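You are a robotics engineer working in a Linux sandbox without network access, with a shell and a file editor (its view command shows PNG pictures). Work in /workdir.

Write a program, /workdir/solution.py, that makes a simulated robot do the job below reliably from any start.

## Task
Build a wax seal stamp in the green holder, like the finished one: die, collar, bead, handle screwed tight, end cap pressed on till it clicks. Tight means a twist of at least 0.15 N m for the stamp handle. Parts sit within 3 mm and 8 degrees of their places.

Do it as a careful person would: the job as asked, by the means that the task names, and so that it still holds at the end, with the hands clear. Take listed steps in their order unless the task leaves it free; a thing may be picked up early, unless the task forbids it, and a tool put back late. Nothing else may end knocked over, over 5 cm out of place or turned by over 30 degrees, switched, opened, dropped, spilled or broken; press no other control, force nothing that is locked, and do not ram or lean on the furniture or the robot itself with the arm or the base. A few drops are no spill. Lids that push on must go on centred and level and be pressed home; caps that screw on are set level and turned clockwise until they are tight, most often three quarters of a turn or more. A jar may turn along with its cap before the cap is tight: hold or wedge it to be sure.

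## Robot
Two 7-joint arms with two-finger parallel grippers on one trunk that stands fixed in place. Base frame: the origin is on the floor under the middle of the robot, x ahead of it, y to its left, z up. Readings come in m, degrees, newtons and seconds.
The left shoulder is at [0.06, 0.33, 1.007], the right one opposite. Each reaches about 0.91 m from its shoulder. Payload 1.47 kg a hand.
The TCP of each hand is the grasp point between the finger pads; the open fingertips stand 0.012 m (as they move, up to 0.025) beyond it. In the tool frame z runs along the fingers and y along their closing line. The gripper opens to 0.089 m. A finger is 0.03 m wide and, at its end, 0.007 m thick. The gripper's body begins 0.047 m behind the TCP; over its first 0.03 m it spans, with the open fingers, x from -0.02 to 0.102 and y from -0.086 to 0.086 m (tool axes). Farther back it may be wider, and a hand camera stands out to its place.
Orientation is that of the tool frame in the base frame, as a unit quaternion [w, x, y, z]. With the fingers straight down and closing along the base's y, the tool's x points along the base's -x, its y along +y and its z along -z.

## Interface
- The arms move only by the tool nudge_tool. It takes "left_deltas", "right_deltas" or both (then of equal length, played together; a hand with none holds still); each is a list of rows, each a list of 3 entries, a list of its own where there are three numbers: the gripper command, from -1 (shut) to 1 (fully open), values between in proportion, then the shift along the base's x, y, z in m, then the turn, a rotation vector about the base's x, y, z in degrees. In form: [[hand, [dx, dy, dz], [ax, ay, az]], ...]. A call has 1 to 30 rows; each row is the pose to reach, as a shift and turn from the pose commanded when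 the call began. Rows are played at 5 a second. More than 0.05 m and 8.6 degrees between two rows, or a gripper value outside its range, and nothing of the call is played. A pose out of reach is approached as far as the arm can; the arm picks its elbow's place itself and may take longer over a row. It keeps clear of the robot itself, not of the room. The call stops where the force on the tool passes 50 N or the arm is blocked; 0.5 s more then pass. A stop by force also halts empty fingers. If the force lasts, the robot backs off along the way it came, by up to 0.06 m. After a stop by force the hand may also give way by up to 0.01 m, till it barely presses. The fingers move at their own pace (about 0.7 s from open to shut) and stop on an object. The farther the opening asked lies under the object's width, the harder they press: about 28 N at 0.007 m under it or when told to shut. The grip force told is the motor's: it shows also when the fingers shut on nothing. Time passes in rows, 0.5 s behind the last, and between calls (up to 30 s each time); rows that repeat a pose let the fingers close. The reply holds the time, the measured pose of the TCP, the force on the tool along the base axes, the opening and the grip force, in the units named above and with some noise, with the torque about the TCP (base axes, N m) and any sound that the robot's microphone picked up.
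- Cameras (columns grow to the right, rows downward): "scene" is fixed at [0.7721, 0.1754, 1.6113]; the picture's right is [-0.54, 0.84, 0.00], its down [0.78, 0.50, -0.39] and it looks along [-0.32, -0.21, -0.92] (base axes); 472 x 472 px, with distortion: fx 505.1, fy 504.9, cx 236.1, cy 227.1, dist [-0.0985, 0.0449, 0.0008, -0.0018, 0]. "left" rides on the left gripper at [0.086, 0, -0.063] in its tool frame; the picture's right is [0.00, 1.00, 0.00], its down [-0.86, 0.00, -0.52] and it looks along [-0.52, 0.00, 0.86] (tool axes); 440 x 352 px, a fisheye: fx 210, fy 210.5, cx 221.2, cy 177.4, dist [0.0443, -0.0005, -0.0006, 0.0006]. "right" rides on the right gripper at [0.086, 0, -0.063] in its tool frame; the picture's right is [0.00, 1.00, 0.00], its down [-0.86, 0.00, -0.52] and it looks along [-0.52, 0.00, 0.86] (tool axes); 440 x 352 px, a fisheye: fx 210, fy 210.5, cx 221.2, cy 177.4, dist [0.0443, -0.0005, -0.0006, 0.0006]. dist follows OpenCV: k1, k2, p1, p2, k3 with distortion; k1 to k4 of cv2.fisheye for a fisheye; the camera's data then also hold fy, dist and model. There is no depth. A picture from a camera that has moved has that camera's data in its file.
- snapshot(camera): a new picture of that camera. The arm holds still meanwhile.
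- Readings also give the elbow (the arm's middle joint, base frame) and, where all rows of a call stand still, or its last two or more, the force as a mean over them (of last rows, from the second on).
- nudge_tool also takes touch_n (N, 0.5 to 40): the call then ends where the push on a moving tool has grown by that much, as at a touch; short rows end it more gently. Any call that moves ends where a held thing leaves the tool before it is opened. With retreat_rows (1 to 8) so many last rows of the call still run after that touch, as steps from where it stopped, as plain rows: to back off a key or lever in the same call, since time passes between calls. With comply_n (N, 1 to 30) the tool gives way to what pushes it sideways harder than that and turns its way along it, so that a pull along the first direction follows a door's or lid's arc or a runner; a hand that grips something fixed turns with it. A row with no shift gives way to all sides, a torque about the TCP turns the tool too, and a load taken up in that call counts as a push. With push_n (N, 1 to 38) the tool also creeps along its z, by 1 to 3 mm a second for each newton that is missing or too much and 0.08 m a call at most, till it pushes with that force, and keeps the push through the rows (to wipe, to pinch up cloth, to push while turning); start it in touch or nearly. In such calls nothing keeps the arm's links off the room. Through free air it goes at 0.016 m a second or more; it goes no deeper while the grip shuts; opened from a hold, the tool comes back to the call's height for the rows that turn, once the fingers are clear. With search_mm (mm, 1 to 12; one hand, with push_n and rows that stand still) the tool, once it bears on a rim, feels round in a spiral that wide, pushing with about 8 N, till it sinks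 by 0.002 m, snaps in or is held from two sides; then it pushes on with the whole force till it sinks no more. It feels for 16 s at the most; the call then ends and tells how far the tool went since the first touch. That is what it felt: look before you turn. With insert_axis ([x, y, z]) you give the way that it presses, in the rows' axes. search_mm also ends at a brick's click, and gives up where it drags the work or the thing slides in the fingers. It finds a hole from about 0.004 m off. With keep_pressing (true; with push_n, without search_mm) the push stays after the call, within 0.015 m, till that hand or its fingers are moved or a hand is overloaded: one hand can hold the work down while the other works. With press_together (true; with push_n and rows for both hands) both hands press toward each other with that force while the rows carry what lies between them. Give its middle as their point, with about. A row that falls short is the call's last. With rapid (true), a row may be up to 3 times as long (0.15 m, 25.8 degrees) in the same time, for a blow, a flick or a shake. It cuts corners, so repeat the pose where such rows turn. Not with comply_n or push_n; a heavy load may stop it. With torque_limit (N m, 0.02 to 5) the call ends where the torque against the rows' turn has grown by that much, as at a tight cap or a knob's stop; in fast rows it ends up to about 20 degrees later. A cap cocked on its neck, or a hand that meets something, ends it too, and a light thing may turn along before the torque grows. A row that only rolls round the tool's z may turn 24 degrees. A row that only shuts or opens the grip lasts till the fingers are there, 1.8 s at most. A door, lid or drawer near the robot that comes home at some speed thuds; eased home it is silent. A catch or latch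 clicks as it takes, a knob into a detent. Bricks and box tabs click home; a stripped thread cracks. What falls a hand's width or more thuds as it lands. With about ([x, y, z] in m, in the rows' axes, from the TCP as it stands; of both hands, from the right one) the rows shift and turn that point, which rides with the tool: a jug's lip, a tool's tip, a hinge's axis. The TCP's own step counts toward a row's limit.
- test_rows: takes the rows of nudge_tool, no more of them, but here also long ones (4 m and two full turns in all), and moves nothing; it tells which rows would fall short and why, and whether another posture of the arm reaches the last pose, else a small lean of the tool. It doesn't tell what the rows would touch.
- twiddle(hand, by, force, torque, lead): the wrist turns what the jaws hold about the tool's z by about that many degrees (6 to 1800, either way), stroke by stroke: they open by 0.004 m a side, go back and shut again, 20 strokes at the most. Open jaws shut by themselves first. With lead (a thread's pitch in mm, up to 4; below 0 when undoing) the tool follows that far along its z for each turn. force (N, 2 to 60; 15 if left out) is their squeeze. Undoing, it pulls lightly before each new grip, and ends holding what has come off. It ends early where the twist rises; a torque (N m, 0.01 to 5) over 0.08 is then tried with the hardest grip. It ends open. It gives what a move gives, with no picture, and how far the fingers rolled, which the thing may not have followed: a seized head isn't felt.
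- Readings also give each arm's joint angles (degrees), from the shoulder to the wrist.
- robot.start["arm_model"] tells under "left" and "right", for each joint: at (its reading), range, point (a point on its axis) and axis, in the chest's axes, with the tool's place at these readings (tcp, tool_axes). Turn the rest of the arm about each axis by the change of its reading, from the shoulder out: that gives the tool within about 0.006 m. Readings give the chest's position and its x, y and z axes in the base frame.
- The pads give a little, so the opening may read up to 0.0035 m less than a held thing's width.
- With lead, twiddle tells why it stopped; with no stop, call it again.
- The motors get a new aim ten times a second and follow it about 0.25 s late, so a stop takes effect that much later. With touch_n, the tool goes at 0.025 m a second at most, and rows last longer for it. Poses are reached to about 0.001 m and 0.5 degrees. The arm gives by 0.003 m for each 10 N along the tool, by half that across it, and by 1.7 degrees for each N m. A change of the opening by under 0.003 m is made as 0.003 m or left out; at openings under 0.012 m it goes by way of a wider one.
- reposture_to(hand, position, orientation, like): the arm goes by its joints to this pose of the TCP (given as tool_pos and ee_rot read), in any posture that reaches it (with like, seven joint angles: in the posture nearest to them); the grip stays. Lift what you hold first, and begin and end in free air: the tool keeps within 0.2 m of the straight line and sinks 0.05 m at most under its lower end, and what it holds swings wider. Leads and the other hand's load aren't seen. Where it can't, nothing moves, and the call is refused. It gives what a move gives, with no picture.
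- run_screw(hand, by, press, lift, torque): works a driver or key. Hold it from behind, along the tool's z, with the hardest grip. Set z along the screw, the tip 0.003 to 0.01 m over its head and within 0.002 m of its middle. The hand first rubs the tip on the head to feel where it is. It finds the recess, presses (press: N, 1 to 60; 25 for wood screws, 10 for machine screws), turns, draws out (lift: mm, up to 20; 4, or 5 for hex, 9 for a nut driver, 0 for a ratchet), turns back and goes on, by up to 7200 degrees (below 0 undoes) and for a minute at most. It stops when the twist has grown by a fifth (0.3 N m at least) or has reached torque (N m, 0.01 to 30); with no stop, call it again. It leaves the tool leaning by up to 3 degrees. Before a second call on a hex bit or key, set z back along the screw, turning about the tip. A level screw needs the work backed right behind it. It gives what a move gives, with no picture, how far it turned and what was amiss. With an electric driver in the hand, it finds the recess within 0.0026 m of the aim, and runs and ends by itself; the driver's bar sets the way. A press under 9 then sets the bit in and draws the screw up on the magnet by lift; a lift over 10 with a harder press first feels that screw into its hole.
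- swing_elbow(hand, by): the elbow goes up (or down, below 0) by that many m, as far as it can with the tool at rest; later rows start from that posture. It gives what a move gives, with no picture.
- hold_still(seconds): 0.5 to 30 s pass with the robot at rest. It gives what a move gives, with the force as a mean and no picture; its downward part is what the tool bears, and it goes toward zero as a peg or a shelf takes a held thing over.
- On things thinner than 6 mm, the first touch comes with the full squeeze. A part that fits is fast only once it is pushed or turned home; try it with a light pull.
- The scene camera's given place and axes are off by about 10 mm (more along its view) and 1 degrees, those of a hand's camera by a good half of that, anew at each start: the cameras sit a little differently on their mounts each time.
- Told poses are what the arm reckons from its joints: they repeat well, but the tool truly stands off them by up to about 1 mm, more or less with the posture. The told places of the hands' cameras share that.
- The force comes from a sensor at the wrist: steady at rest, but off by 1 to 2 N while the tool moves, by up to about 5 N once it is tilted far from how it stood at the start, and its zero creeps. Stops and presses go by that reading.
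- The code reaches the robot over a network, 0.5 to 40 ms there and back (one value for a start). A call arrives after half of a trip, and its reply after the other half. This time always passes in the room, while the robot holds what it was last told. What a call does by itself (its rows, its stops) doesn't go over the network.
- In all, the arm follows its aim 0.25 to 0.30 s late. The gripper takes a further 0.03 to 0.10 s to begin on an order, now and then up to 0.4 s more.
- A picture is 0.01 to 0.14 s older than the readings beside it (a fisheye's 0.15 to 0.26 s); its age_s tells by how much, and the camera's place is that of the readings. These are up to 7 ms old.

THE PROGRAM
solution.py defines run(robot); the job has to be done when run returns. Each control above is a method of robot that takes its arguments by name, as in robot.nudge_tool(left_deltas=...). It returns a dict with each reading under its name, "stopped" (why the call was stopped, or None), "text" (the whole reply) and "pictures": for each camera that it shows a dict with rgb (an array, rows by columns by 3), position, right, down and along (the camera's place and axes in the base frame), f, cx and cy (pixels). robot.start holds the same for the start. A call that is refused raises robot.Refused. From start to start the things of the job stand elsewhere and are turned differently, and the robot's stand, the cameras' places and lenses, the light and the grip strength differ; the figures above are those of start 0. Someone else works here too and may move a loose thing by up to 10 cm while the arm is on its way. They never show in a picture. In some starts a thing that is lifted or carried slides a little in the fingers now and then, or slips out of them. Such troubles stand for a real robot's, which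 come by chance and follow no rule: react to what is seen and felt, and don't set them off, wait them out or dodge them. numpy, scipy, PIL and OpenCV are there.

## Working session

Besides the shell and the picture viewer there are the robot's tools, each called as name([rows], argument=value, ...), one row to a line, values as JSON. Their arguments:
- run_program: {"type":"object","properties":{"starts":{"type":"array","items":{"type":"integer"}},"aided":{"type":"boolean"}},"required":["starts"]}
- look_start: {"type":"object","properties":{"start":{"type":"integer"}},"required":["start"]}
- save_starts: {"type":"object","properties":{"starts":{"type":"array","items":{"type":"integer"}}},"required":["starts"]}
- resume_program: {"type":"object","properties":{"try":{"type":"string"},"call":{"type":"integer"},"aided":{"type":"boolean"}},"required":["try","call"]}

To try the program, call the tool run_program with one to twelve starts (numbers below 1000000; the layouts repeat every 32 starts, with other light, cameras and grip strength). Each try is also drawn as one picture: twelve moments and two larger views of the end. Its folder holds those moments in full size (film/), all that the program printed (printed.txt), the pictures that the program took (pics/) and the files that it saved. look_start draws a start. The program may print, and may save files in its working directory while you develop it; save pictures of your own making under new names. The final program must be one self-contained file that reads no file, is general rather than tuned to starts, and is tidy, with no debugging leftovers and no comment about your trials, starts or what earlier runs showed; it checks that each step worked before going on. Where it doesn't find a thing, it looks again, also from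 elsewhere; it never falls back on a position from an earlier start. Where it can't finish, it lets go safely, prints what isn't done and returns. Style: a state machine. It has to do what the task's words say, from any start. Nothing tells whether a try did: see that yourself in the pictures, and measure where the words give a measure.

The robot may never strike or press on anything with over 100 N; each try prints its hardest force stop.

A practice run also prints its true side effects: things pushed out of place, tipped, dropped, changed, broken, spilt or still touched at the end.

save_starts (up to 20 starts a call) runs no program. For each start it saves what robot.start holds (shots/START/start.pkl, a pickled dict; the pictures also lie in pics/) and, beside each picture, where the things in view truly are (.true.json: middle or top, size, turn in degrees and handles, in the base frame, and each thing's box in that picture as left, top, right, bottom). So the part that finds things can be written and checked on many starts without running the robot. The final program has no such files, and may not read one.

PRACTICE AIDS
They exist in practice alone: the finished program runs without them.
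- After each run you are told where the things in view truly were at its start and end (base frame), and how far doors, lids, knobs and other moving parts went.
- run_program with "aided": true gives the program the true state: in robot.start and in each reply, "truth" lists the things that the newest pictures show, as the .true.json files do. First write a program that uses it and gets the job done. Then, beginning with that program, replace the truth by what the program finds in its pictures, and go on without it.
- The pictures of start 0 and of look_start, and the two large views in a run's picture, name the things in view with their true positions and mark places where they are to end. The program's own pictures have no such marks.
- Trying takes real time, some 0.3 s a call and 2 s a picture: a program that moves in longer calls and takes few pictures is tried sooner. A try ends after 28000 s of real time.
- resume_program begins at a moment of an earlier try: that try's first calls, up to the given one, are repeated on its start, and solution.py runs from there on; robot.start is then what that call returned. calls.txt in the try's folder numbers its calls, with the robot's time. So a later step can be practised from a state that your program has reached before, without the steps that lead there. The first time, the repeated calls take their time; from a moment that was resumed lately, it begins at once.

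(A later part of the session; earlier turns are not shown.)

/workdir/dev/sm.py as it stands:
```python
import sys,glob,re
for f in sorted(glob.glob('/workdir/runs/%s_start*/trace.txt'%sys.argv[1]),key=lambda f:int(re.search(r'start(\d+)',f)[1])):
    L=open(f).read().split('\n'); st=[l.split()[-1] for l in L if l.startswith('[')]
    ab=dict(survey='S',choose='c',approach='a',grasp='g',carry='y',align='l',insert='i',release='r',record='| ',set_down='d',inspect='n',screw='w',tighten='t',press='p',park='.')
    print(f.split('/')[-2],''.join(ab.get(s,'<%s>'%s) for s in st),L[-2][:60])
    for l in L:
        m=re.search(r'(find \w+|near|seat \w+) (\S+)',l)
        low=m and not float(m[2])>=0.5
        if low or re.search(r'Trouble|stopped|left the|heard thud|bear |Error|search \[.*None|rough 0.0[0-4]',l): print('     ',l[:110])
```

run_program(starts=[7,13,30,12,25,16,20,17], aided=true)

```text
start 7: the program ran to its end; ended at 467 s after 133 calls; force stops 0; side effects: none; picture: runs/021_start7/film.png
truly, at the start (base frame, m): die holder middle [0.715, 0.124, 0.773], turned -71.0 degrees; square bee die middle [0.619, 0.118, 0.784], turned 156.0 degrees; stamp collar middle [0.544, 0.068, 0.766], turned -30.0 degrees; porcelain bead middle [0.543, 0.015, 0.766], turned -117.0 degrees; stamp handle middle [0.771, 0.003, 0.775], turned 107.0 degrees; brass end cap middle [0.63, 0.234, 0.766], turned -129.0 degrees; finished seal stamp middle [0.69, -0.015, 0.811], turned -100.0 degrees
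truly, at the end (base frame, m): die holder middle [0.715, 0.124, 0.773], turned -71.0 degrees; square bee die middle [0.716, 0.123, 0.806], turned -161.0 degrees; stamp collar middle [0.717, 0.124, 0.801], turned 26.0 degrees; porcelain bead middle [0.716, 0.124, 0.813], turned -100.0 degrees; stamp handle middle [0.716, 0.123, 0.849], turned 100.0 degrees; brass end cap middle [0.716, 0.123, 0.878], turned -137.0 degrees
truly, parts that move: black album cover turns from 0 (shut) to 178 (open) degrees: -0 at the start, -0 to -0 on the way, -0 at the end; top check of the blue pad turns from 0 (shut) to 170 (open) degrees: -0 at the start, -0 to -0 on the way, -0 at the end; top check of the purple pad turns from 0 (shut) to 170 (open) degrees: -0 at the start, -0 to -0 on the way, -0 at the end
The stamp is built.

start 13: the program ran to its end; ended at 478 s after 137 calls; force stops 0; side effects: none; picture: runs/021_start13/film.png
truly, at the start (base frame, m): die holder middle [0.687, 0.004, 0.773], turned 149.0 degrees; square bee die middle [0.527, -0.162, 0.784], turned 65.0 degrees; stamp collar middle [0.589, -0.107, 0.766], turned -141.0 degrees; porcelain bead middle [0.713, 0.138, 0.766], turned -131.0 degrees; stamp handle middle [0.571, 0.012, 0.775], turned -87.0 degrees; brass end cap middle [0.536, 0.138, 0.766], turned 149.0 degrees; finished seal stamp middle [0.64, -0.165, 0.811], turned -100.0 degrees
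truly, at the end (base frame, m): die holder middle [0.687, 0.004, 0.773], turned 147.0 degrees; square bee die middle [0.687, 0.004, 0.806], turned 58.0 degrees; porcelain bead middle [0.688, 0.003, 0.813], turned -143.0 degrees; stamp handle middle [0.687, 0.004, 0.849], turned -170.0 degrees; brass end cap middle [0.687, 0.004, 0.878], turned 143.0 degrees; finished seal stamp middle [0.64, -0.165, 0.811], turned -100.0 degrees
truly, parts that move: top check of the blue pad turns from 0 (shut) to 170 (open) degrees: -0 at the start, -0 to -0 on the way, -0 at the end; top check of the purple pad turns from 0 (shut) to 170 (open) degrees: -0 at the start, -0 to -0 on the way, -0 at the end; black album cover turns from 0 (shut) to 178 (open) degrees: -0 at the start, -0 to -0 on the way, -0 at the end
The stamp is built.

start 30: the program ran to its end; ended at 525 s after 154 calls; force stops 0; side effects: none; picture: runs/021_start30/film.png
truly, at the start (base frame, m): die holder middle [0.643, -0.051, 0.773], turned 12.0 degrees; square bee die middle [0.56, 0.035, 0.784], turned 155.0 degrees; stamp collar middle [0.63, 0.046, 0.766], turned 75.0 degrees; porcelain bead middle [0.684, 0.161, 0.766], turned 4.0 degrees; stamp handle middle [0.783, -0.061, 0.775], turned -174.0 degrees; brass end cap middle [0.6, -0.173, 0.766], turned 7.0 degrees; finished seal stamp middle [0.69, -0.265, 0.811], turned -100.0 degrees
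truly, at the end (base frame, m): die holder middle [0.643, -0.051, 0.773], turned 12.0 degrees; square bee die middle [0.643, -0.05, 0.806], turned -167.0 degrees; stamp collar middle [0.643, -0.051, 0.801], turned 79.0 degrees; porcelain bead middle [0.643, -0.051, 0.813], turned -14.0 degrees; stamp handle middle [0.643, -0.05, 0.849], turned 101.0 degrees; brass end cap middle [0.643, -0.05, 0.878], turned 15.0 degrees; finished seal stamp middle [0.69, -0.265, 0.811], turned -100.0 degrees
truly, parts that move: red diamond book cover turns from 0 (shut) to 178 (open) degrees: -0 at the start, -0 to -0 on the way, -0 at the end; top check of the blue pad turns from 0 (shut) to 170 (open) degrees: -0 at the start, -0 to -0 on the way, -0 at the end
The stamp is built.

start 12: the program ran to its end; ended at 756 s after 251 calls; force stops 0; side effects: none; picture: runs/021_start12/film.png
truly, at the start (base frame, m): die holder middle [0.626, -0.1, 0.773], turned 52.0 degrees; square bee die middle [0.73, 0.051, 0.784], turned -131.0 degrees; stamp collar middle [0.658, 0.064, 0.766], turned 29.0 degrees; porcelain bead middle [0.588, 0.217, 0.766], turned 89.0 degrees; stamp handle middle [0.57, 0.124, 0.775], turned 87.0 degrees; brass end cap middle [0.593, -0.002, 0.766], turned -95.0 degrees; finished seal stamp middle [0.64, -0.215, 0.811], turned -100.0 degrees
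truly, at the end (base frame, m): die holder middle [0.626, -0.1, 0.773], turned 51.0 degrees; square bee die middle [0.626, -0.1, 0.806], turned -127.0 degrees; stamp collar middle [0.627, -0.1, 0.801], turned 18.0 degrees; porcelain bead middle [0.627, -0.1, 0.813], turned 66.0 degrees; stamp handle middle [0.626, -0.1, 0.849], turned -153.0 degrees; brass end cap middle [0.626, -0.1, 0.878], turned -45.0 degrees; finished seal stamp middle [0.64, -0.215, 0.811], turned -100.0 degrees
truly, parts that move: red diamond book cover turns from 0 (shut) to 178 (open) degrees: -0 at the start, -0 to -0 on the way, -0 at the end; top check of the blue pad turns from 0 (shut) to 170 (open) degrees: -0 at the start, -0 to -0 on the way, -0 at the end; top check of the purple pad turns from 0 (shut) to 170 (open) degrees: -0 at the start, -0 to -0 on the way, -0 at the end; cream floral journal cover turns from 0 (shut) to 178 (open) degrees: -0 at the start, -0 to -0 on the way, -0 at the end
The stamp is built.

start 25: the program ran to its end; ended at 481 s after 137 calls; force stops 0; side effects: none; picture: runs/021_start25/film.png
truly, at the start (base frame, m): die holder middle [0.581, -0.016, 0.773], turned 153.0 degrees; square bee die middle [0.681, 0.2, 0.784], turned -10.0 degrees; stamp collar middle [0.613, 0.182, 0.766], turned -107.0 degrees; porcelain bead middle [0.717, -0.03, 0.766], turned 151.0 degrees; stamp handle middle [0.719, 0.134, 0.775], turned 128.0 degrees; brass end cap middle [0.607, 0.11, 0.766], turned 33.0 degrees; finished seal stamp middle [0.64, -0.165, 0.811], turned -100.0 degrees
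truly, at the end (base frame, m): die holder middle [0.581, -0.016, 0.773], turned 153.0 degrees; square bee die middle [0.581, -0.016, 0.806], turned -26.0 degrees; stamp collar middle [0.582, -0.016, 0.801], turned -128.0 degrees; porcelain bead middle [0.581, -0.016, 0.813], turned 159.0 degrees; stamp handle middle [0.581, -0.016, 0.849], turned 111.0 degrees; brass end cap middle [0.581, -0.016, 0.878], turned 21.0 degrees; finished seal stamp middle [0.64, -0.165, 0.811], turned -100.0 degrees
truly, parts that move: top check of the blue pad turns from 0 (shut) to 170 (open) degrees: -0 at the start, -0 to -0 on the way, -0 at the end; top check of the purple pad turns from 0 (shut) to 170 (open) degrees: -0 at the start, -0 to -0 on the way, -0 at the end; black album cover turns from 0 (shut) to 178 (open) degrees: -0 at the start, -0 to -0 on the way, -0 at the end
The stamp is built.

start 16: the program ran to its end; ended at 472 s after 135 calls; force stops 0; side effects: none; picture: runs/021_start16/film.png
truly, at the start (base frame, m): die holder middle [0.657, 0.206, 0.773], turned -34.0 degrees; square bee die middle [0.627, -0.091, 0.784], turned -152.0 degrees; stamp collar middle [0.687, -0.15, 0.766], turned 45.0 degrees; porcelain bead middle [0.659, 0.051, 0.766], turned 25.0 degrees; stamp handle middle [0.608, -0.266, 0.775], turned -179.0 degrees; brass end cap middle [0.552, -0.005, 0.766], turned 177.0 degrees; finished seal stamp middle [0.69, -0.215, 0.811], turned -100.0 degrees
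truly, at the end (base frame, m): die holder middle [0.657, 0.206, 0.773], turned -34.0 degrees; square bee die middle [0.657, 0.206, 0.806], turned -126.0 degrees; stamp collar middle [0.657, 0.206, 0.801], turned 84.0 degrees; porcelain bead middle [0.657, 0.205, 0.813], turned 36.0 degrees; stamp handle middle [0.657, 0.206, 0.849], turned -173.0 degrees; brass end cap middle [0.657, 0.206, 0.878], turned -161.0 degrees; finished seal stamp middle [0.69, -0.215, 0.811], turned -100.0 degrees
truly, parts that move: top check of the blue pad turns from 0 (shut) to 170 (open) degrees: -0 at the start, -0 to -0 on the way, -0 at the end; top check of the purple pad turns from 0 (shut) to 170 (open) degrees: -0 at the start, -0 to -0 on the way, -0 at the end; red diamond book cover turns from 0 (shut) to 178 (open) degrees: -0 at the start, -0 to -0 on the way, -0 at the end; black album cover turns from 0 (shut) to 178 (open) degrees: -0 at the start, -0 to -0 on the way, -0 at the end
The stamp is built.

start 20: the program ran to its end; ended at 599 s after 184 calls; force stops 0; side effects: none; picture: runs/021_start20/film.png
truly, at the start (base frame, m): die holder middle [0.676, 0.07, 0.773], turned -165.0 degrees; square bee die middle [0.568, 0.111, 0.784], turned 158.0 degrees; stamp collar middle [0.607, -0.09, 0.766], turned 68.0 degrees; porcelain bead middle [0.693, -0.077, 0.766], turned -59.0 degrees; stamp handle middle [0.64, 0.19, 0.775], turned -173.0 degrees; brass end cap middle [0.683, -0.153, 0.766], turned -142.0 degrees; finished seal stamp middle [0.69, -0.215, 0.811], turned -100.0 degrees
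truly, at the end (base frame, m): die holder middle [0.675, 0.07, 0.773], turned -165.0 degrees; square bee die middle [0.675, 0.07, 0.806], turned 106.0 degrees; stamp collar middle [0.676, 0.07, 0.801], turned 68.0 degrees; porcelain bead middle [0.675, 0.07, 0.813], turned -45.0 degrees; stamp handle middle [0.675, 0.07, 0.849], turned 138.0 degrees; brass end cap middle [0.675, 0.07, 0.878], turned -90.0 degrees; finished seal stamp middle [0.69, -0.215, 0.811], turned -100.0 degrees
truly, parts that move: top check of the blue pad turns from 0 (shut) to 170 (open) degrees: -0 at the start, -0 to -0 on the way, -0 at the end; top check of the purple pad turns from 0 (shut) to 170 (open) degrees: -0 at the start, -0 to -0 on the way, -0 at the end; red diamond book cover turns from 0 (shut) to 178 (open) degrees: -0 at the start, -0 to -0 on the way, -0 at the end
The stamp is built.

start 17: the program ran to its end; ended at 415 s after 117 calls; force stops 0; side effects: none; picture: runs/021_start17/film.png
truly, at the start (base frame, m): die holder middle [0.622, -0.002, 0.773], turned 32.0 degrees; square bee die middle [0.608, -0.141, 0.784], turned 32.0 degrees; stamp collar middle [0.725, -0.113, 0.766], turned 49.0 degrees; porcelain bead middle [0.584, -0.223, 0.766], turned -148.0 degrees; stamp handle middle [0.541, 0.11, 0.775], turned 101.0 degrees; brass end cap middle [0.599, 0.117, 0.766], turned -127.0 degrees
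truly, at the end (base frame, m): die holder middle [0.622, -0.002, 0.773], turned 32.0 degrees; square bee die middle [0.623, -0.002, 0.806], turned 122.0 degrees; porcelain bead middle [0.623, -0.003, 0.813], turned -130.0 degrees; stamp handle middle [0.623, -0.002, 0.849], turned 102.0 degrees; brass end cap middle [0.623, -0.002, 0.878], turned -136.0 degrees; finished seal stamp middle [0.64, -0.215, 0.811], turned -100.0 degrees
truly, parts that move: red diamond book cover turns from 0 (shut) to 178 (open) degrees: -0 at the start, -0 to -0 on the way, -0 at the end; top check of the blue pad turns from 0 (shut) to 170 (open) degrees: -0 at the start, -0 to -0 on the way, -0 at the end; top check of the purple pad turns from 0 (shut) to 170 (open) degrees: -0 at the start, -0 to -0 on the way, -0 at the end; black album cover turns from 0 (shut) to 178 (open) degrees: -0 at the start, -0 to -0 on the way, -0 at the end
The stamp is built.
```

```bash
cd /workdir; python3 dev/sm.py 021 | cut -c1-200; grep -h "slid" runs/021_*/trace.txt | awk '{$1="";print}' | tr -s ' ' | tr '\n' ';' | cut -c1-2500; echo; grep -h "twiddle [13]" runs/021_*/trace.txt | awk '{print $2,$4,$5}' | tr '\n' ';'; grep -c "test:" runs/021_*/trace.txt
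```

```text
021_start7 Scagylir| cagylir| cagylir| cagydncagydncagyliwtr| cagylipr| . The stamp is built.
         search [0.02 0.05] rest 0.0 [1.4, 0.9, 3.4] None
021_start12 Scagylir| cacag<search>n<search>ncag<search>ncagylir| cagylir| cagydnca<search>ncagydncagyliwtr| cagylipr| . The stamp is built.
         find sample 0.44 (array([ 0.639, -0.216,  0.81 ]), array([0., 0., 1.]))
         near 0.44 [4.6 2. ]
         near 0.35 [-1.7 -0.9]
         find collar 0.08 (array([0.854, 0.49 , 0.766]), array([0., 0., 1.]))
         find collar 0.0 None
         find collar 0.06 (array([0.854, 0.495, 0.77 ]), array([-0.96,  0.29,  0.  ]))
         near 0.02 [1.8 0.1]
021_start13 Sca<search>ncagylir| cagylir| cagylir| cagydncagyliwtr| cagylipr| . The stamp is built.
         near 0.0 [1.6 1.8]
         search [-1.68 -0.45] rest -0.5 [0.3, 0.2, 1.8] stopped in row 3 (right hand): it sank and bears again, or i
021_start16 Scagylir| cagylir| cagylir| cagydncagydncagyliwtr| cagylipr| . The stamp is built.
         find sample 0.4 (array([ 0.688, -0.216,  0.81 ]), array([0., 0., 1.]))
         search [0.59 1.17] rest -3.3 [-1.5, -6.0, 8.6] None
021_start17 Scagylir| cagylir| cagylir| cagydncagyliwtr| cagylipr| . The stamp is built.
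         search [-3.36 -6.62] rest 0.8 [0.7, 0.3, 0.4] stopped in row 3 (right hand): it sank and bears again, or is
021_start20 Sca<search>ncagylilli<put_back>ydncagylir| cagylir| cagylir| cagydncagyliwtr| cagy<search>ncagylipr| . The stamp is built.
         find sample 0.49 (array([ 0.689, -0.214,  0.81 ]), array([0., 0., 1.]))
         near 0.0 [1.7 0.1]
         holder [ 0.01 -0.01] 1.0    seat die 0.0
         search [2.79 0.23] rest 15.1 [1.9, -0.5, 6.0] None
         search [ 5.39 -0.88] rest 13.1 [1.6, 0.6, 7.5] None
         search [-2.16  0.08] rest 0.4 [-0.4, 0.0, 0.6] stopped in row 3 (left hand): it sank and bears again, or is
         stopped: stopped in row 15 (left hand): the held thing left the tool; the commanded pose is now the measure
      The cap left the fingers.
         seat cap 0.0
021_start25 Scagylir| cagylir| cagylir| cagydncagydncagyliwtr| cagylipr| . The stamp is built.
         find holder 0.39 (array([ 0.583, -0.023,  0.773]), array([0., 0., 1.]))
         search [-1.36  0.94] rest -2.4 [2.0, -1.2, 6.8] None
021_start30 Scagy<search>ncagylir| cagylir| cagylir| cagydncagydncagyliwtr| cagylipr| . The stamp is built.
         stopped: stopped in row 7 (right hand): the held thing left the tool; the commanded pose is now the measure
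      The die left the fingers.
         holder [-1.48  0.92] 1.0    seat die 0.0
         search [-1.58 -0.72] rest -0.4 [0.1, 0.6, 1.1] stopped in row 3 (right hand): it sank and bears again, or i
 [-0.24 -0.41] slid 0.0 0.8 [0.04]; [ 0.08 -0.76] slid 0.0 0.0 [0.78]; [ 0.16 -0.75] slid 0.0 0.0 [0.88]; [ 0.45 -0.73] slid 0.0 0.0 [0.58]; [-0.44 -0.53] slid 0.0 0.0 [0.66]; [ 0.15 -0.36] slid 0.0 0.3 [0.49]; [-0.28 -0.07] slid 0.0 0.0 [0.61]; [ 0.14 -0.6 ] slid 0.0 0.0 [0.74]; [-0.1 -0.35] slid 0.0 0.0 [0.39]; [-0.11 -0.39] slid 0.0 0.0 [0.58]; [ 0.06 -0.16] slid 0.0 0.4 [0.68]; [-0.31 -0.07] slid 0.0 0.0 [0.77]; [ 0.4 -0.05] slid 0.0 0.0 [0.98]; [ 0.35 -0.29] slid 0.0 0.0 [0.52]; [ 0.02 -0.06] slid 0.0 0.0 [0.68]; [0.12 0.18] slid 0.0 0.3 [0.73]; [-0.12 0.33] slid 0.0 0.0 [0.99]; [-0.35 0.25] slid 0.0 0.0 [1.]; [ 0.35 -0.22] slid 0.0 0.0 [0.75]; [-0.16 -0.1 ] slid 0.0 0.0 [0.77]; [-1.1 -0.36] slid 0.0 0.1 [0.01]; [-0. 0.43] slid 2.2 0.1 [0.]; [0.26 0.02] slid 0.0 0.1 [0.]; [-0.08 0.19] slid 0.0 1.4 [0.48]; [-0.24 0.4 ] slid 0.0 0.0 [0.81]; [-0.03 -0.27] slid 0.0 0.0 [0.87]; [0.02 0.19] slid 0.0 0.0 [0.67]; [0.05 0.18] slid 0.0 0.0 [0.69]; [-0.68 0.22] slid 0.0 1.5 [0.89]; [ 0.08 -0.23] slid 0.0 0.0 [0.3]; [ 0.04 -0.07] slid 0.0 0.0 [0.93]; [ 0.27 -0.28] slid 0.0 0.0 [0.85]; [-0.48 0.11] slid 0.0 0.0 [0.84]; [-0.04 -0.44] slid 0.0 0.7 [0.52]; [ 0.3 -0.07] slid 0.0 0.0 [0.88]; [ 0.37 -0.3 ] slid 0.0 0.0 [1.]; [ 0.04 -0.74] slid 0.0 0.0 [0.71]; [-0.22 -0.56] slid 0.0 0.0 [0.8]; [-0.51 -0.34] slid 0.0 0.1 [0.89]; [-0.25 -0.75] slid 0.0 0.0 [0.9]; [ 0.34 -0.41] slid 0.0 0.0 [0.93]; [-0.15 -0.9 ] slid 0.0 0.0 [0.73]; [-0.16 -0.49] slid 0.0 0.0 [0.9];

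36 9.0 True;36 9.0 True;36 16.0 True;36 10.0 True;36 10.0 True;36 9.0 True;36 15.0 True;36 15.0 True;runs/021_start12/trace.txt:0
runs/021_start13/trace.txt:0
runs/021_start16/trace.txt:0
runs/021_start17/trace.txt:0
runs/021_start20/trace.txt:0
runs/021_start25/trace.txt:0
runs/021_start30/trace.txt:0
runs/021_start7/trace.txt:0
```

```bash
cd /workdir; sed -n '/^collar/,/align/p' runs/021_start12/trace.txt | grep -v "^\[.*\(inspect\|choose\)" | head -48 | cut -c1-130; echo ...; sed -n '/^handle/,/align/p' runs/021_start12/trace.txt | head -30 | cut -c1-130; echo ==20;  sed -n '9,50p' runs/021_start20/trace.txt | cut -c1-130; echo ==16; grep -B6 "rest -3.3" runs/021_start16/trace.txt | cut -c1-130; grep -B6 "rest -2.4" runs/021_start25/trace.txt | cut -c1-130
```

```text
collar left stand [328.  35.   0.] -11 False [ 65. -30.   0.] [0.64 0.08]
[38 114s] approach
   pic 40 true-believed [-203.1 -315.2   -4.5] tilt 0 yaw 29.0
   near 0.44 [4.6 2. ]
collar left stand [355.  30.   0.] -11 False [ 65. -30.   0.] [0.64 0.08]
[41 122s] approach
   pic 43 true-believed [-206.8 -314.5   -4.5] tilt 0 yaw 29.0
   near 0.35 [-1.7 -0.9]
[43 127s] grasp
[48 134s] search
   find collar 0.08 (array([0.854, 0.49 , 0.766]), array([0., 0., 1.]))
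   find collar 0.65 (array([0.858, 0.371, 0.77 ]), array([-0.85,  0.53,  0.  ]))
   pic 78 true-believed [-200.1 -306.9   -4.5] tilt 0 yaw 29.0
   pic 80 true-believed [-200.1 -306.9   -4.5] tilt 0 yaw 29.0
   pic 82 true-believed [-200.1 -306.9   -4.5] tilt 0 yaw 29.0
   find collar 0.0 None
[82 218s] search
   find collar 0.06 (array([0.854, 0.495, 0.77 ]), array([-0.96,  0.29,  0.  ]))
   find collar 0.66 (array([0.659, 0.063, 0.766]), array([0., 0., 1.]))
   pic 112 true-believed [-0.8  0.7  0. ] tilt 0 yaw 29.0
   pic 114 true-believed [-0.8  0.7  0. ] tilt 0 yaw 29.0
   pic 116 true-believed [-0.8  0.7  0. ] tilt 0 yaw 29.0
   find collar 0.79 (array([0.658, 0.063, 0.766]), array([0., 0., 1.]))
collar left mount [-24.   0.   0.] 0 False [-37.  -0.   0.] [ 0.62 -0.1 ]
[117 306s] approach
   pic 119 true-believed [-0.3  1.4  0. ] tilt 0 yaw 29.0
   near 0.9 [-0.6 -0.1]
[119 313s] grasp
[124 321s] search
   find collar 0.75 (array([0.658, 0.062, 0.766]), array([0., 0., 1.]))
   pic 132 true-believed [-0.4  1.5  0. ] tilt 0 yaw 29.0
   pic 134 true-believed [-0.4  1.5  0. ] tilt 0 yaw 29.0
   pic 136 true-believed [-0.4  1.5  0. ] tilt 0 yaw 29.0
   find collar 0.79 (array([0.658, 0.063, 0.766]), array([0., 0., 1.]))
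collar left mount [-24.   0.   0.] 0 False [-37.  -0.   0.] [ 0.62 -0.1 ]
[137 350s] approach
   pic 139 true-believed [-0.3  1.4  0. ] tilt 0 yaw 29.0
   near 0.89 [-0.4 -0.2]
[139 357s] grasp
[142 362s] carry
[143 367s] align
...
handle left stand [-93. -30.   0.] 0 False [-25.  52.   0.] [0.57 0.09]
[164 409s] approach
   pic 166 true-believed [ 2.1 -2.7  0.7] tilt 82 yaw 87.0
   near 0.58 [ 2.  -2.2]
[166 416s] grasp
[169 421s] carry
[170 428s] set_down
[173 437s] inspect
   pic 175 true-believed [-1.8  1.1  2. ] tilt 0 yaw 150.0
   pic 177 true-believed [-1.8  1.1  2. ] tilt 0 yaw 150.0
   pic 179 true-believed [-1.8  1.1  2. ] tilt 0 yaw 150.0
   find handle 0.75 (array([0.579, 0.084, 0.789]), array([0., 0., 1.]))
[179 452s] choose
handle right mount [39.  0.  0.] 0 False [22. -0.  0.] [ 0.63 -0.1 ]
[181 459s] approach
   pic 183 true-believed [-47.7 -52.1 -14. ] tilt 81 yaw 139.0
   near 0.02 [1.8 0.1]
[183 466s] search
   find handle 0.9 (array([0.532, 0.032, 0.774]), array([-0.7 , -0.7 ,  0.14]))
[190 484s] inspect
   pic 192 true-believed [-0.7  0.4  0.7] tilt 81 yaw 139.0
   pic 194 true-believed [-0.7  0.4  0.7] tilt 81 yaw 139.0
   pic 196 true-believed [-0.7  0.4  0.7] tilt 81 yaw 139.0
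   find handle 0.87 (array([0.532, 0.031, 0.774]), array([-0.7 , -0.7 ,  0.14]))
[196 503s] choose
handle right stand [45. 40.  0.] 0 False [130. -42.   0.] [0.55 0.09]
[198 511s] approach
   pic 200 true-believed [-0.7  0.6  0.7] tilt 81 yaw 139.0
   near 0.77 [-1.7  0.7]
[200 517s] grasp
==20
[23 56s] choose
die left mount [-38.   0.   0.] 0 False [-1. -0.  0.] [0.68 0.07]
[25 86s] approach
   pic 27 true-believed [ -3.9 -50.   -0.5] tilt 0 yaw 162.0
   near 0.0 [1.7 0.1]
[27 92s] search
   holder [ 0.01 -0.01] 1.0    seat die 0.0
   find die 0.91 (array([0.563, 0.061, 0.784]), array([0., 0., 1.]))
[33 103s] inspect
   pic 35 true-believed [ 0.5  0.3 -0.5] tilt 0 yaw 162.0
   pic 37 true-believed [ 0.5  0.3 -0.5] tilt 0 yaw 162.0
   pic 39 true-believed [ 0.5  0.3 -0.5] tilt 0 yaw 162.0
   find die 0.88 (array([0.562, 0.06 , 0.784]), array([0., 0., 1.]))
[39 122s] choose
die left mount [-43.   0.   0.] 0 False [-11.  -0.   0.] [0.68 0.07]
[40 122s] approach
   pic 42 true-believed [ 0.5  0.9 -0.5] tilt 0 yaw 162.0
   near 0.86 [-0.2  0. ]
[42 130s] grasp
[45 135s] carry
[46 138s] align
   pic 47 true-believed [ -9.7   2.3 -10.5] tilt 26 yaw -169.0
   hold [-1.1  -0.36] slid 0.0 0.1 [0.01]
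   holder [-0.36 -0.34] 1.0
[47 138s] insert
   first [ 2.19 -0.37] entry 12.9 rest 17.7
   search [2.79 0.23] rest 15.1 [1.9, -0.5, 6.0] None
[51 161s] align
   pic 52 true-believed [-8.8  2.8 -8.9] tilt 30 yaw -166.0
   hold [-0.    0.43] slid 2.2 0.1 [0.]
   holder [0.01 0.09] 1.0
[53 162s] align
   pic 54 true-believed [-8.3  1.9 -8.9] tilt 30 yaw -167.0
   hold [0.26 0.02] slid 0.0 0.1 [0.]
   holder [ 0.34 -0.16] 1.0
[54 162s] insert
   first [3.69 0.62] entry 10.4 rest 15.2
   search [ 5.39 -0.88] rest 13.1 [1.6, 0.6, 7.5] None
[58 185s] put_back
[58 185s] carry
[59 188s] set_down
[62 194s] inspect
==16
[31 105s] align
   pic 32 true-believed [ 1.5 -1.   0.4] tilt 0 yaw -124.0
   hold [ 0.06 -0.16] slid 0.0 0.4 [0.68]
   holder [-0.88 -0.7 ] 1.0
[32 105s] insert
   first [ 0.59 -0.03] entry -2.4 rest 2.4
   search [0.59 1.17] rest -3.3 [-1.5, -6.0, 8.6] None
[31 107s] align
   pic 32 true-believed [-0.6 -0.9  0. ] tilt 0 yaw -23.0
   hold [-0.68  0.22] slid 0.0 1.5 [0.89]
   holder [0.72 0.36] 1.0
[32 107s] insert
   first [-0.06 -0.06] entry -1.1 rest 3.7
   search [-1.36  0.94] rest -2.4 [2.0, -1.2, 6.8] None
```

```bash
cd /workdir; ls; wc -l src/*.py; cat src/a_geo.py src/b_shapes.py
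```

```text
dev
pics
runs
shots
solution.py
src
src_018
start0
   77 src/a_geo.py
  181 src/b_shapes.py
  310 src/c_vision.py
  159 src/d_arm.py
  248 src/e_plan.py
  476 src/f_job.py
 1451 total
from collections import Counter, namedtuple

import cv2
import numpy as np
from scipy import ndimage
from scipy.spatial.transform import Rotation

MM = 0.001
UP = np.array([0.0, 0.0, 1.0])
TABLE = 0.76


# ---------------------------------------------------------------- geometry

def unit(v):
    return v / (np.linalg.norm(v, axis=-1, keepdims=True) + 1e-12)


def wrap(degrees, period=360.0):
    return (degrees + period / 2) % period - period / 2


def turn(rotvec):
    return Rotation.from_rotvec(rotvec).as_matrix()


def pose(position, rotation=None):
    T = np.eye(4)
    T[:3, 3] = position
    if rotation is not None:
        T[:3, :3] = rotation
    return T


def inverse(T):
    return pose(-T[:3, 3] @ T[:3, :3], T[:3, :3].T)


def apply(T, points):
    return points @ T[:3, :3].T + T[:3, 3]


def shifted(T, shift):
    return pose(T[:3, 3] + shift, T[:3, :3])


def euler(yaw, pitch=0.0, roll=0.0):
    return Rotation.from_euler("ZYX", [yaw, pitch, roll], degrees=True).as_matrix()


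def hand_rotation(heading, tilt=0.0, lean=0.0):
    """Fingers down, camera toward `heading`; `tilt` swings them toward the camera, `lean` sideways."""
    return euler(heading, -tilt, 180.0 + lean)


def hand_angles(T):
    yaw, pitch, roll = Rotation.from_matrix(T[:3, :3]).as_euler("ZYX", degrees=True)
    return np.array([yaw, -pitch, wrap(roll - 180.0)])


def bearing(v):
    return np.degrees(np.arctan2(v[1], v[0]))


def gap(a, b):
    """Distance and angle between two poses."""
    angle = Rotation.from_matrix(a[:3, :3] @ b[:3, :3].T).magnitude()
    return np.linalg.norm(a[:3, 3] - b[:3, 3]), np.degrees(angle)


def between(a, b, step):
    """Even steps from pose a to pose b, each at most `step` and 7 degrees; a itself is left out."""
    distance, angle = gap(a, b)
    count = int(max(distance / step, angle / 7)) + 1
    swing = Rotation.from_matrix(b[:3, :3] @ a[:3, :3].T).as_rotvec()
    return [pose(a[:3, 3] * (1 - s) + b[:3, 3] * s, turn(swing * s) @ a[:3, :3]) for s in np.arange(1, count + 1) / count]


# ---------------------------------------------------------------- shapes
# An outline is an array with one row per point: place (3), tangent (3), outward normal (3) and
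# kind of edge.

CREASE, RIM, BORE = 0, 1, 2


class Block:
    """A square block on the z axis, with or without a square pocket. Sizes in mm."""

    def __init__(self, colour, half, low, high, pocket=0.0):
        self.colour = colour
        self.half = np.array([half, half, (high - low) / 2]) * MM
        self.middle = UP * (high + low) / 2 * MM
        self.pocket = pocket * MM

    def holds(self, points, margin=0.0):
        d = np.abs(points - self.middle)
        inside = (d < self.half + margin).all(-1)
        if self.pocket:
            inside &= d[..., :2].max(-1) > self.pocket - margin
        return inside

    def outline(self, eye):
        rows, axes, eye = [], np.eye(3), eye - self.middle

        def line(through, along, reach, normal, silhouette):
            for t in np.linspace(-reach, reach, int(reach / (2 * MM)) + 2):
                rows.append(np.r_[self.middle + through + t * along, along, normal, silhouette])

        for a in range(3):
            b, c = (a + 1) % 3, (a + 2) % 3
            for sb, sc in ((1, 1), (1, -1), (-1, 1), (-1, -1)):
                sees_b, sees_c = sb * eye[b] > self.half[b], sc * eye[c] > self.half[c]
                normal = sb * axes[b] + sc * axes[c]
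                if sees_b or sees_c:
                    line(normal * self.half, axes[a], self.half[a] - 2 * MM, normal, sees_b != sees_c)
        for a, side in ((0, 1), (0, -1), (1, 1), (1, -1)) if self.pocket else ():
            line(side * self.pocket * axes[1 - a] + self.half * UP, axes[a], self.pocket - 2 * MM, UP, CREASE)
        return np.array(rows)

    def surface(self):
        ticks = [np.linspace(-h, h, int(h / (4 * MM)) + 2) for h in self.half]
        return np.stack(np.meshgrid(*ticks), -1).reshape(-1, 3) + self.middle


class Lathe:
    """A turned body on the z axis, from (radius, height) pairs in mm, with or without a bore."""

    def __init__(self, colour, profile, bore=0.0):
        self.colour = colour
        self.profile = np.array(profile, float) * MM
        self.bore = bore * MM

    def radius(self, height):
        return np.interp(height, self.profile[:, 1], self.profile[:, 0])

    def holds(self, points, margin=0.0):
        r, z = np.hypot(points[..., 0], points[..., 1]), points[..., 2]
        between = (z > self.profile[0, 1] - margin) & (z < self.profile[-1, 1] + margin)
        return between & (r < self.radius(z) + margin)

    @staticmethod
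    def rows(place, angle, tangent, normal, silhouette):
        """Outline rows from vectors given as (radial, round, up) at each angle."""
        c, s = np.cos(angle), np.sin(angle)
        columns = [k for v in (place, tangent, normal) for k in (v[0] * c - v[1] * s, v[0] * s + v[1] * c, v[2])]
        return np.stack(np.broadcast_arrays(*columns, silhouette), -1).reshape(-1, 10)

    def outline(self, eye):
        p = np.vstack([[0, self.profile[0, 1]], self.profile, [0, self.profile[-1, 1]]])
        step = np.diff(p, axis=0)
        normal = unit(np.c_[step[:, 1], -step[:, 0]])
        away, toward = np.hypot(eye[0], eye[1]), np.arctan2(eye[1], eye[0])
        limit = normal[:, 0] * p[:-1, 0] - normal[:, 1] * (eye[2] - p[:-1, 1])
        angle = np.linspace(0, 2 * np.pi, 40, endpoint=False)
        facing = normal[:, :1] * away * np.cos(angle) > limit[:, None]
        parts = []
        for j in range(1, len(step)):
            before, after = normal[j - 1], normal[j]
            if before[0] * after[1] > before[1] * after[0]:
                rim = facing[j - 1] != facing[j]
                keep = rim | (facing[j] & (before @ after < 0.3))
                mean = before + after
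                parts.append(self.rows((p[j, 0], 0, p[j, 1]), angle[keep] + toward, (0, 1, 0),
                                       (mean[0], 0, mean[1]), rim[keep]))
        for j in np.flatnonzero(normal[:, 0] * away > np.abs(limit)):
            count = max(1, int(np.linalg.norm(step[j]) / (1.5 * MM)))
            q = p[j] + step[j] * ((np.arange(count) + 0.5) / count)[:, None]
            sides = toward + np.array([[-1], [1]]) * np.arccos(limit[j] / (normal[j, 0] * away))
            parts.append(self.rows((q[:, 0], 0, q[:, 1]), sides, (-normal[j, 1], 0, normal[j, 0]),
                                   (normal[j, 0], 0, normal[j, 1]), RIM))
        for height, side in ((p[0, 1], -1), (p[-1, 1], 1)) if self.bore else ():
            if side * (eye[2] - height) > 0:
                parts.append(self.rows((self.bore, 0, height), angle, (0, 1, 0), (-1, 0, 0), BORE))
        return np.vstack(parts)

    def surface(self):
        low, high = self.profile[[0, -1], 1]
        z = np.linspace(low, high, int((high - low) / (5 * MM)) + 2)[:, None]
        angle = np.linspace(0, 2 * np.pi, 12, endpoint=False)
        return self.rows((self.radius(z), 0, z), angle, UP, UP, 0)[:, :3]


SOLIDS = {
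    "holder": [Block("green", 42.2, 3, 21), Block("green", 23.3, 21, 26.4, pocket=13.3)],
    "die": [Block("brass", 12.1, 0, 12.6), Lathe("brass", [(3.7, 12.6), (3.7, 47.7), (2.8, 48.7)])],
    "collar": [Lathe("steel", [(10.5, 0), (10.5, 1.8), (9.4, 2.9), (9.4, 9.2), (10.5, 10.3), (10.5, 12.1)], bore=3.9)],
    "bead": [Lathe("blue", [(8, 0), (11, 1.7), (12.3, 4.2), (12.8, 6.8), (12.5, 9.2), (11.3, 11.4), (8, 13.1)], bore=3.9)],
    "handle": [Lathe("brown", [(10.4, 0), (10.4, 4.4), (9.6, 5.4), (9.6, 11.2), (10.7, 12.7), (10.7, 15), (7.8, 17),
                               (7.6, 19.5), (8.5, 26.3), (10.3, 30.2), (13.2, 34), (15.4, 37.5), (15.8, 42),
                               (15.6, 49), (14.9, 52)]),
               Lathe("brown", [(5.5, 52), (5.5, 58)])],
    "cap": [Lathe("brass", [(13.1, 0), (13.1, 8.8), (11.9, 10.4)])],
}
ORDER = ["die", "collar", "bead", "handle", "cap"]
SEAT = {"die": 22 * MM, "collar": 34.6 * MM, "bead": 46.8 * MM, "handle": 60 * MM, "cap": 112 * MM}


class Thing:
    """A rigid thing and where it is: a single part, or a stamp that is stacked from `parts`."""

    def __init__(self, name, where=None, parts=ORDER):
        self.name, self.pose = name, where
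        if name in SOLIDS:
            self.solids = [(s, 0.0) for s in SOLIDS[name]]
        else:
            self.solids = [(s, SEAT[part] - SEAT["die"]) for part in parts for s in SOLIDS[part]]
        self.points = np.vstack([s.surface() + UP * z for s, z in self.solids])
        self.height = self.points[:, 2].max()
        self.square = isinstance(self.solids[0][0], Block)

    @property
    def upright(self):
        return self.pose[2, 2] > 0.9

    @property
    def inverted(self):
        return self.pose[2, 2] < -0.9

    @property
    def lying(self):
        return not (self.upright or self.inverted)

    @property
    def middle(self):
        return apply(self.pose, UP * self.height / 2)

    def holds(self, points, margin=0.0):
        local = apply(inverse(self.pose), points)
        return np.any([s.holds(local - UP * z, margin) for s, z in self.solids], 0)

    def outline(self, eye):
        """The outline in the base frame, and each point's colour."""
        eye = apply(inverse(self.pose), eye)
        parts = [s.outline(eye - UP * z) + np.r_[0, 0, z, np.zeros(7)] for s, z in self.solids]
        colours = np.concatenate([[s.colour] * len(p) for (s, _), p in zip(self.solids, parts)])
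        rows = np.vstack(parts)
        rows[:, :9] = (rows[:, :9].reshape(-1, 3) @ self.pose[:3, :3].T).reshape(-1, 9)
        rows[:, :3] += self.pose[:3, 3]
        return rows, colours


def fingertip(opening):
    """How far the fingertips stand beyond the TCP."""
    return np.interp(opening, [0.032, 0.045, 0.06, 0.089], [0.0248, 0.0232, 0.021, 0.012])


def gripper_boxes(opening):
    """Low and high corners of boxes round the hand, in the tool frame; the fingers come first."""
    y, tip = opening / 2 / MM, fingertip(opening) / MM
    sided = [((-16, y, tip - 13), (16, y + 7, tip)), ((-16, y, tip - 45), (16, y + 15, tip - 13)),
             ((-20, y, -62), (20, y + 30, tip - 38)), ((-20, 0, -75), (20, y + 43, tip - 52))]
    boxes = [box for low, high in sided
             for box in ((low, high), ((low[0], -high[1], low[2]), (high[0], -low[1], high[2])))]
    boxes += [((-22, -55, -80), (22, 55, -47)), ((-38, -55, -190), (38, 55, -70)),
              ((-62, -30, -130), (0, 30, -86)), ((0, -20, -110), (120, 20, -58)),
              ((-120, -120, -320), (120, 120, -190))]
    return np.array(boxes).transpose(1, 0, 2) * MM
```

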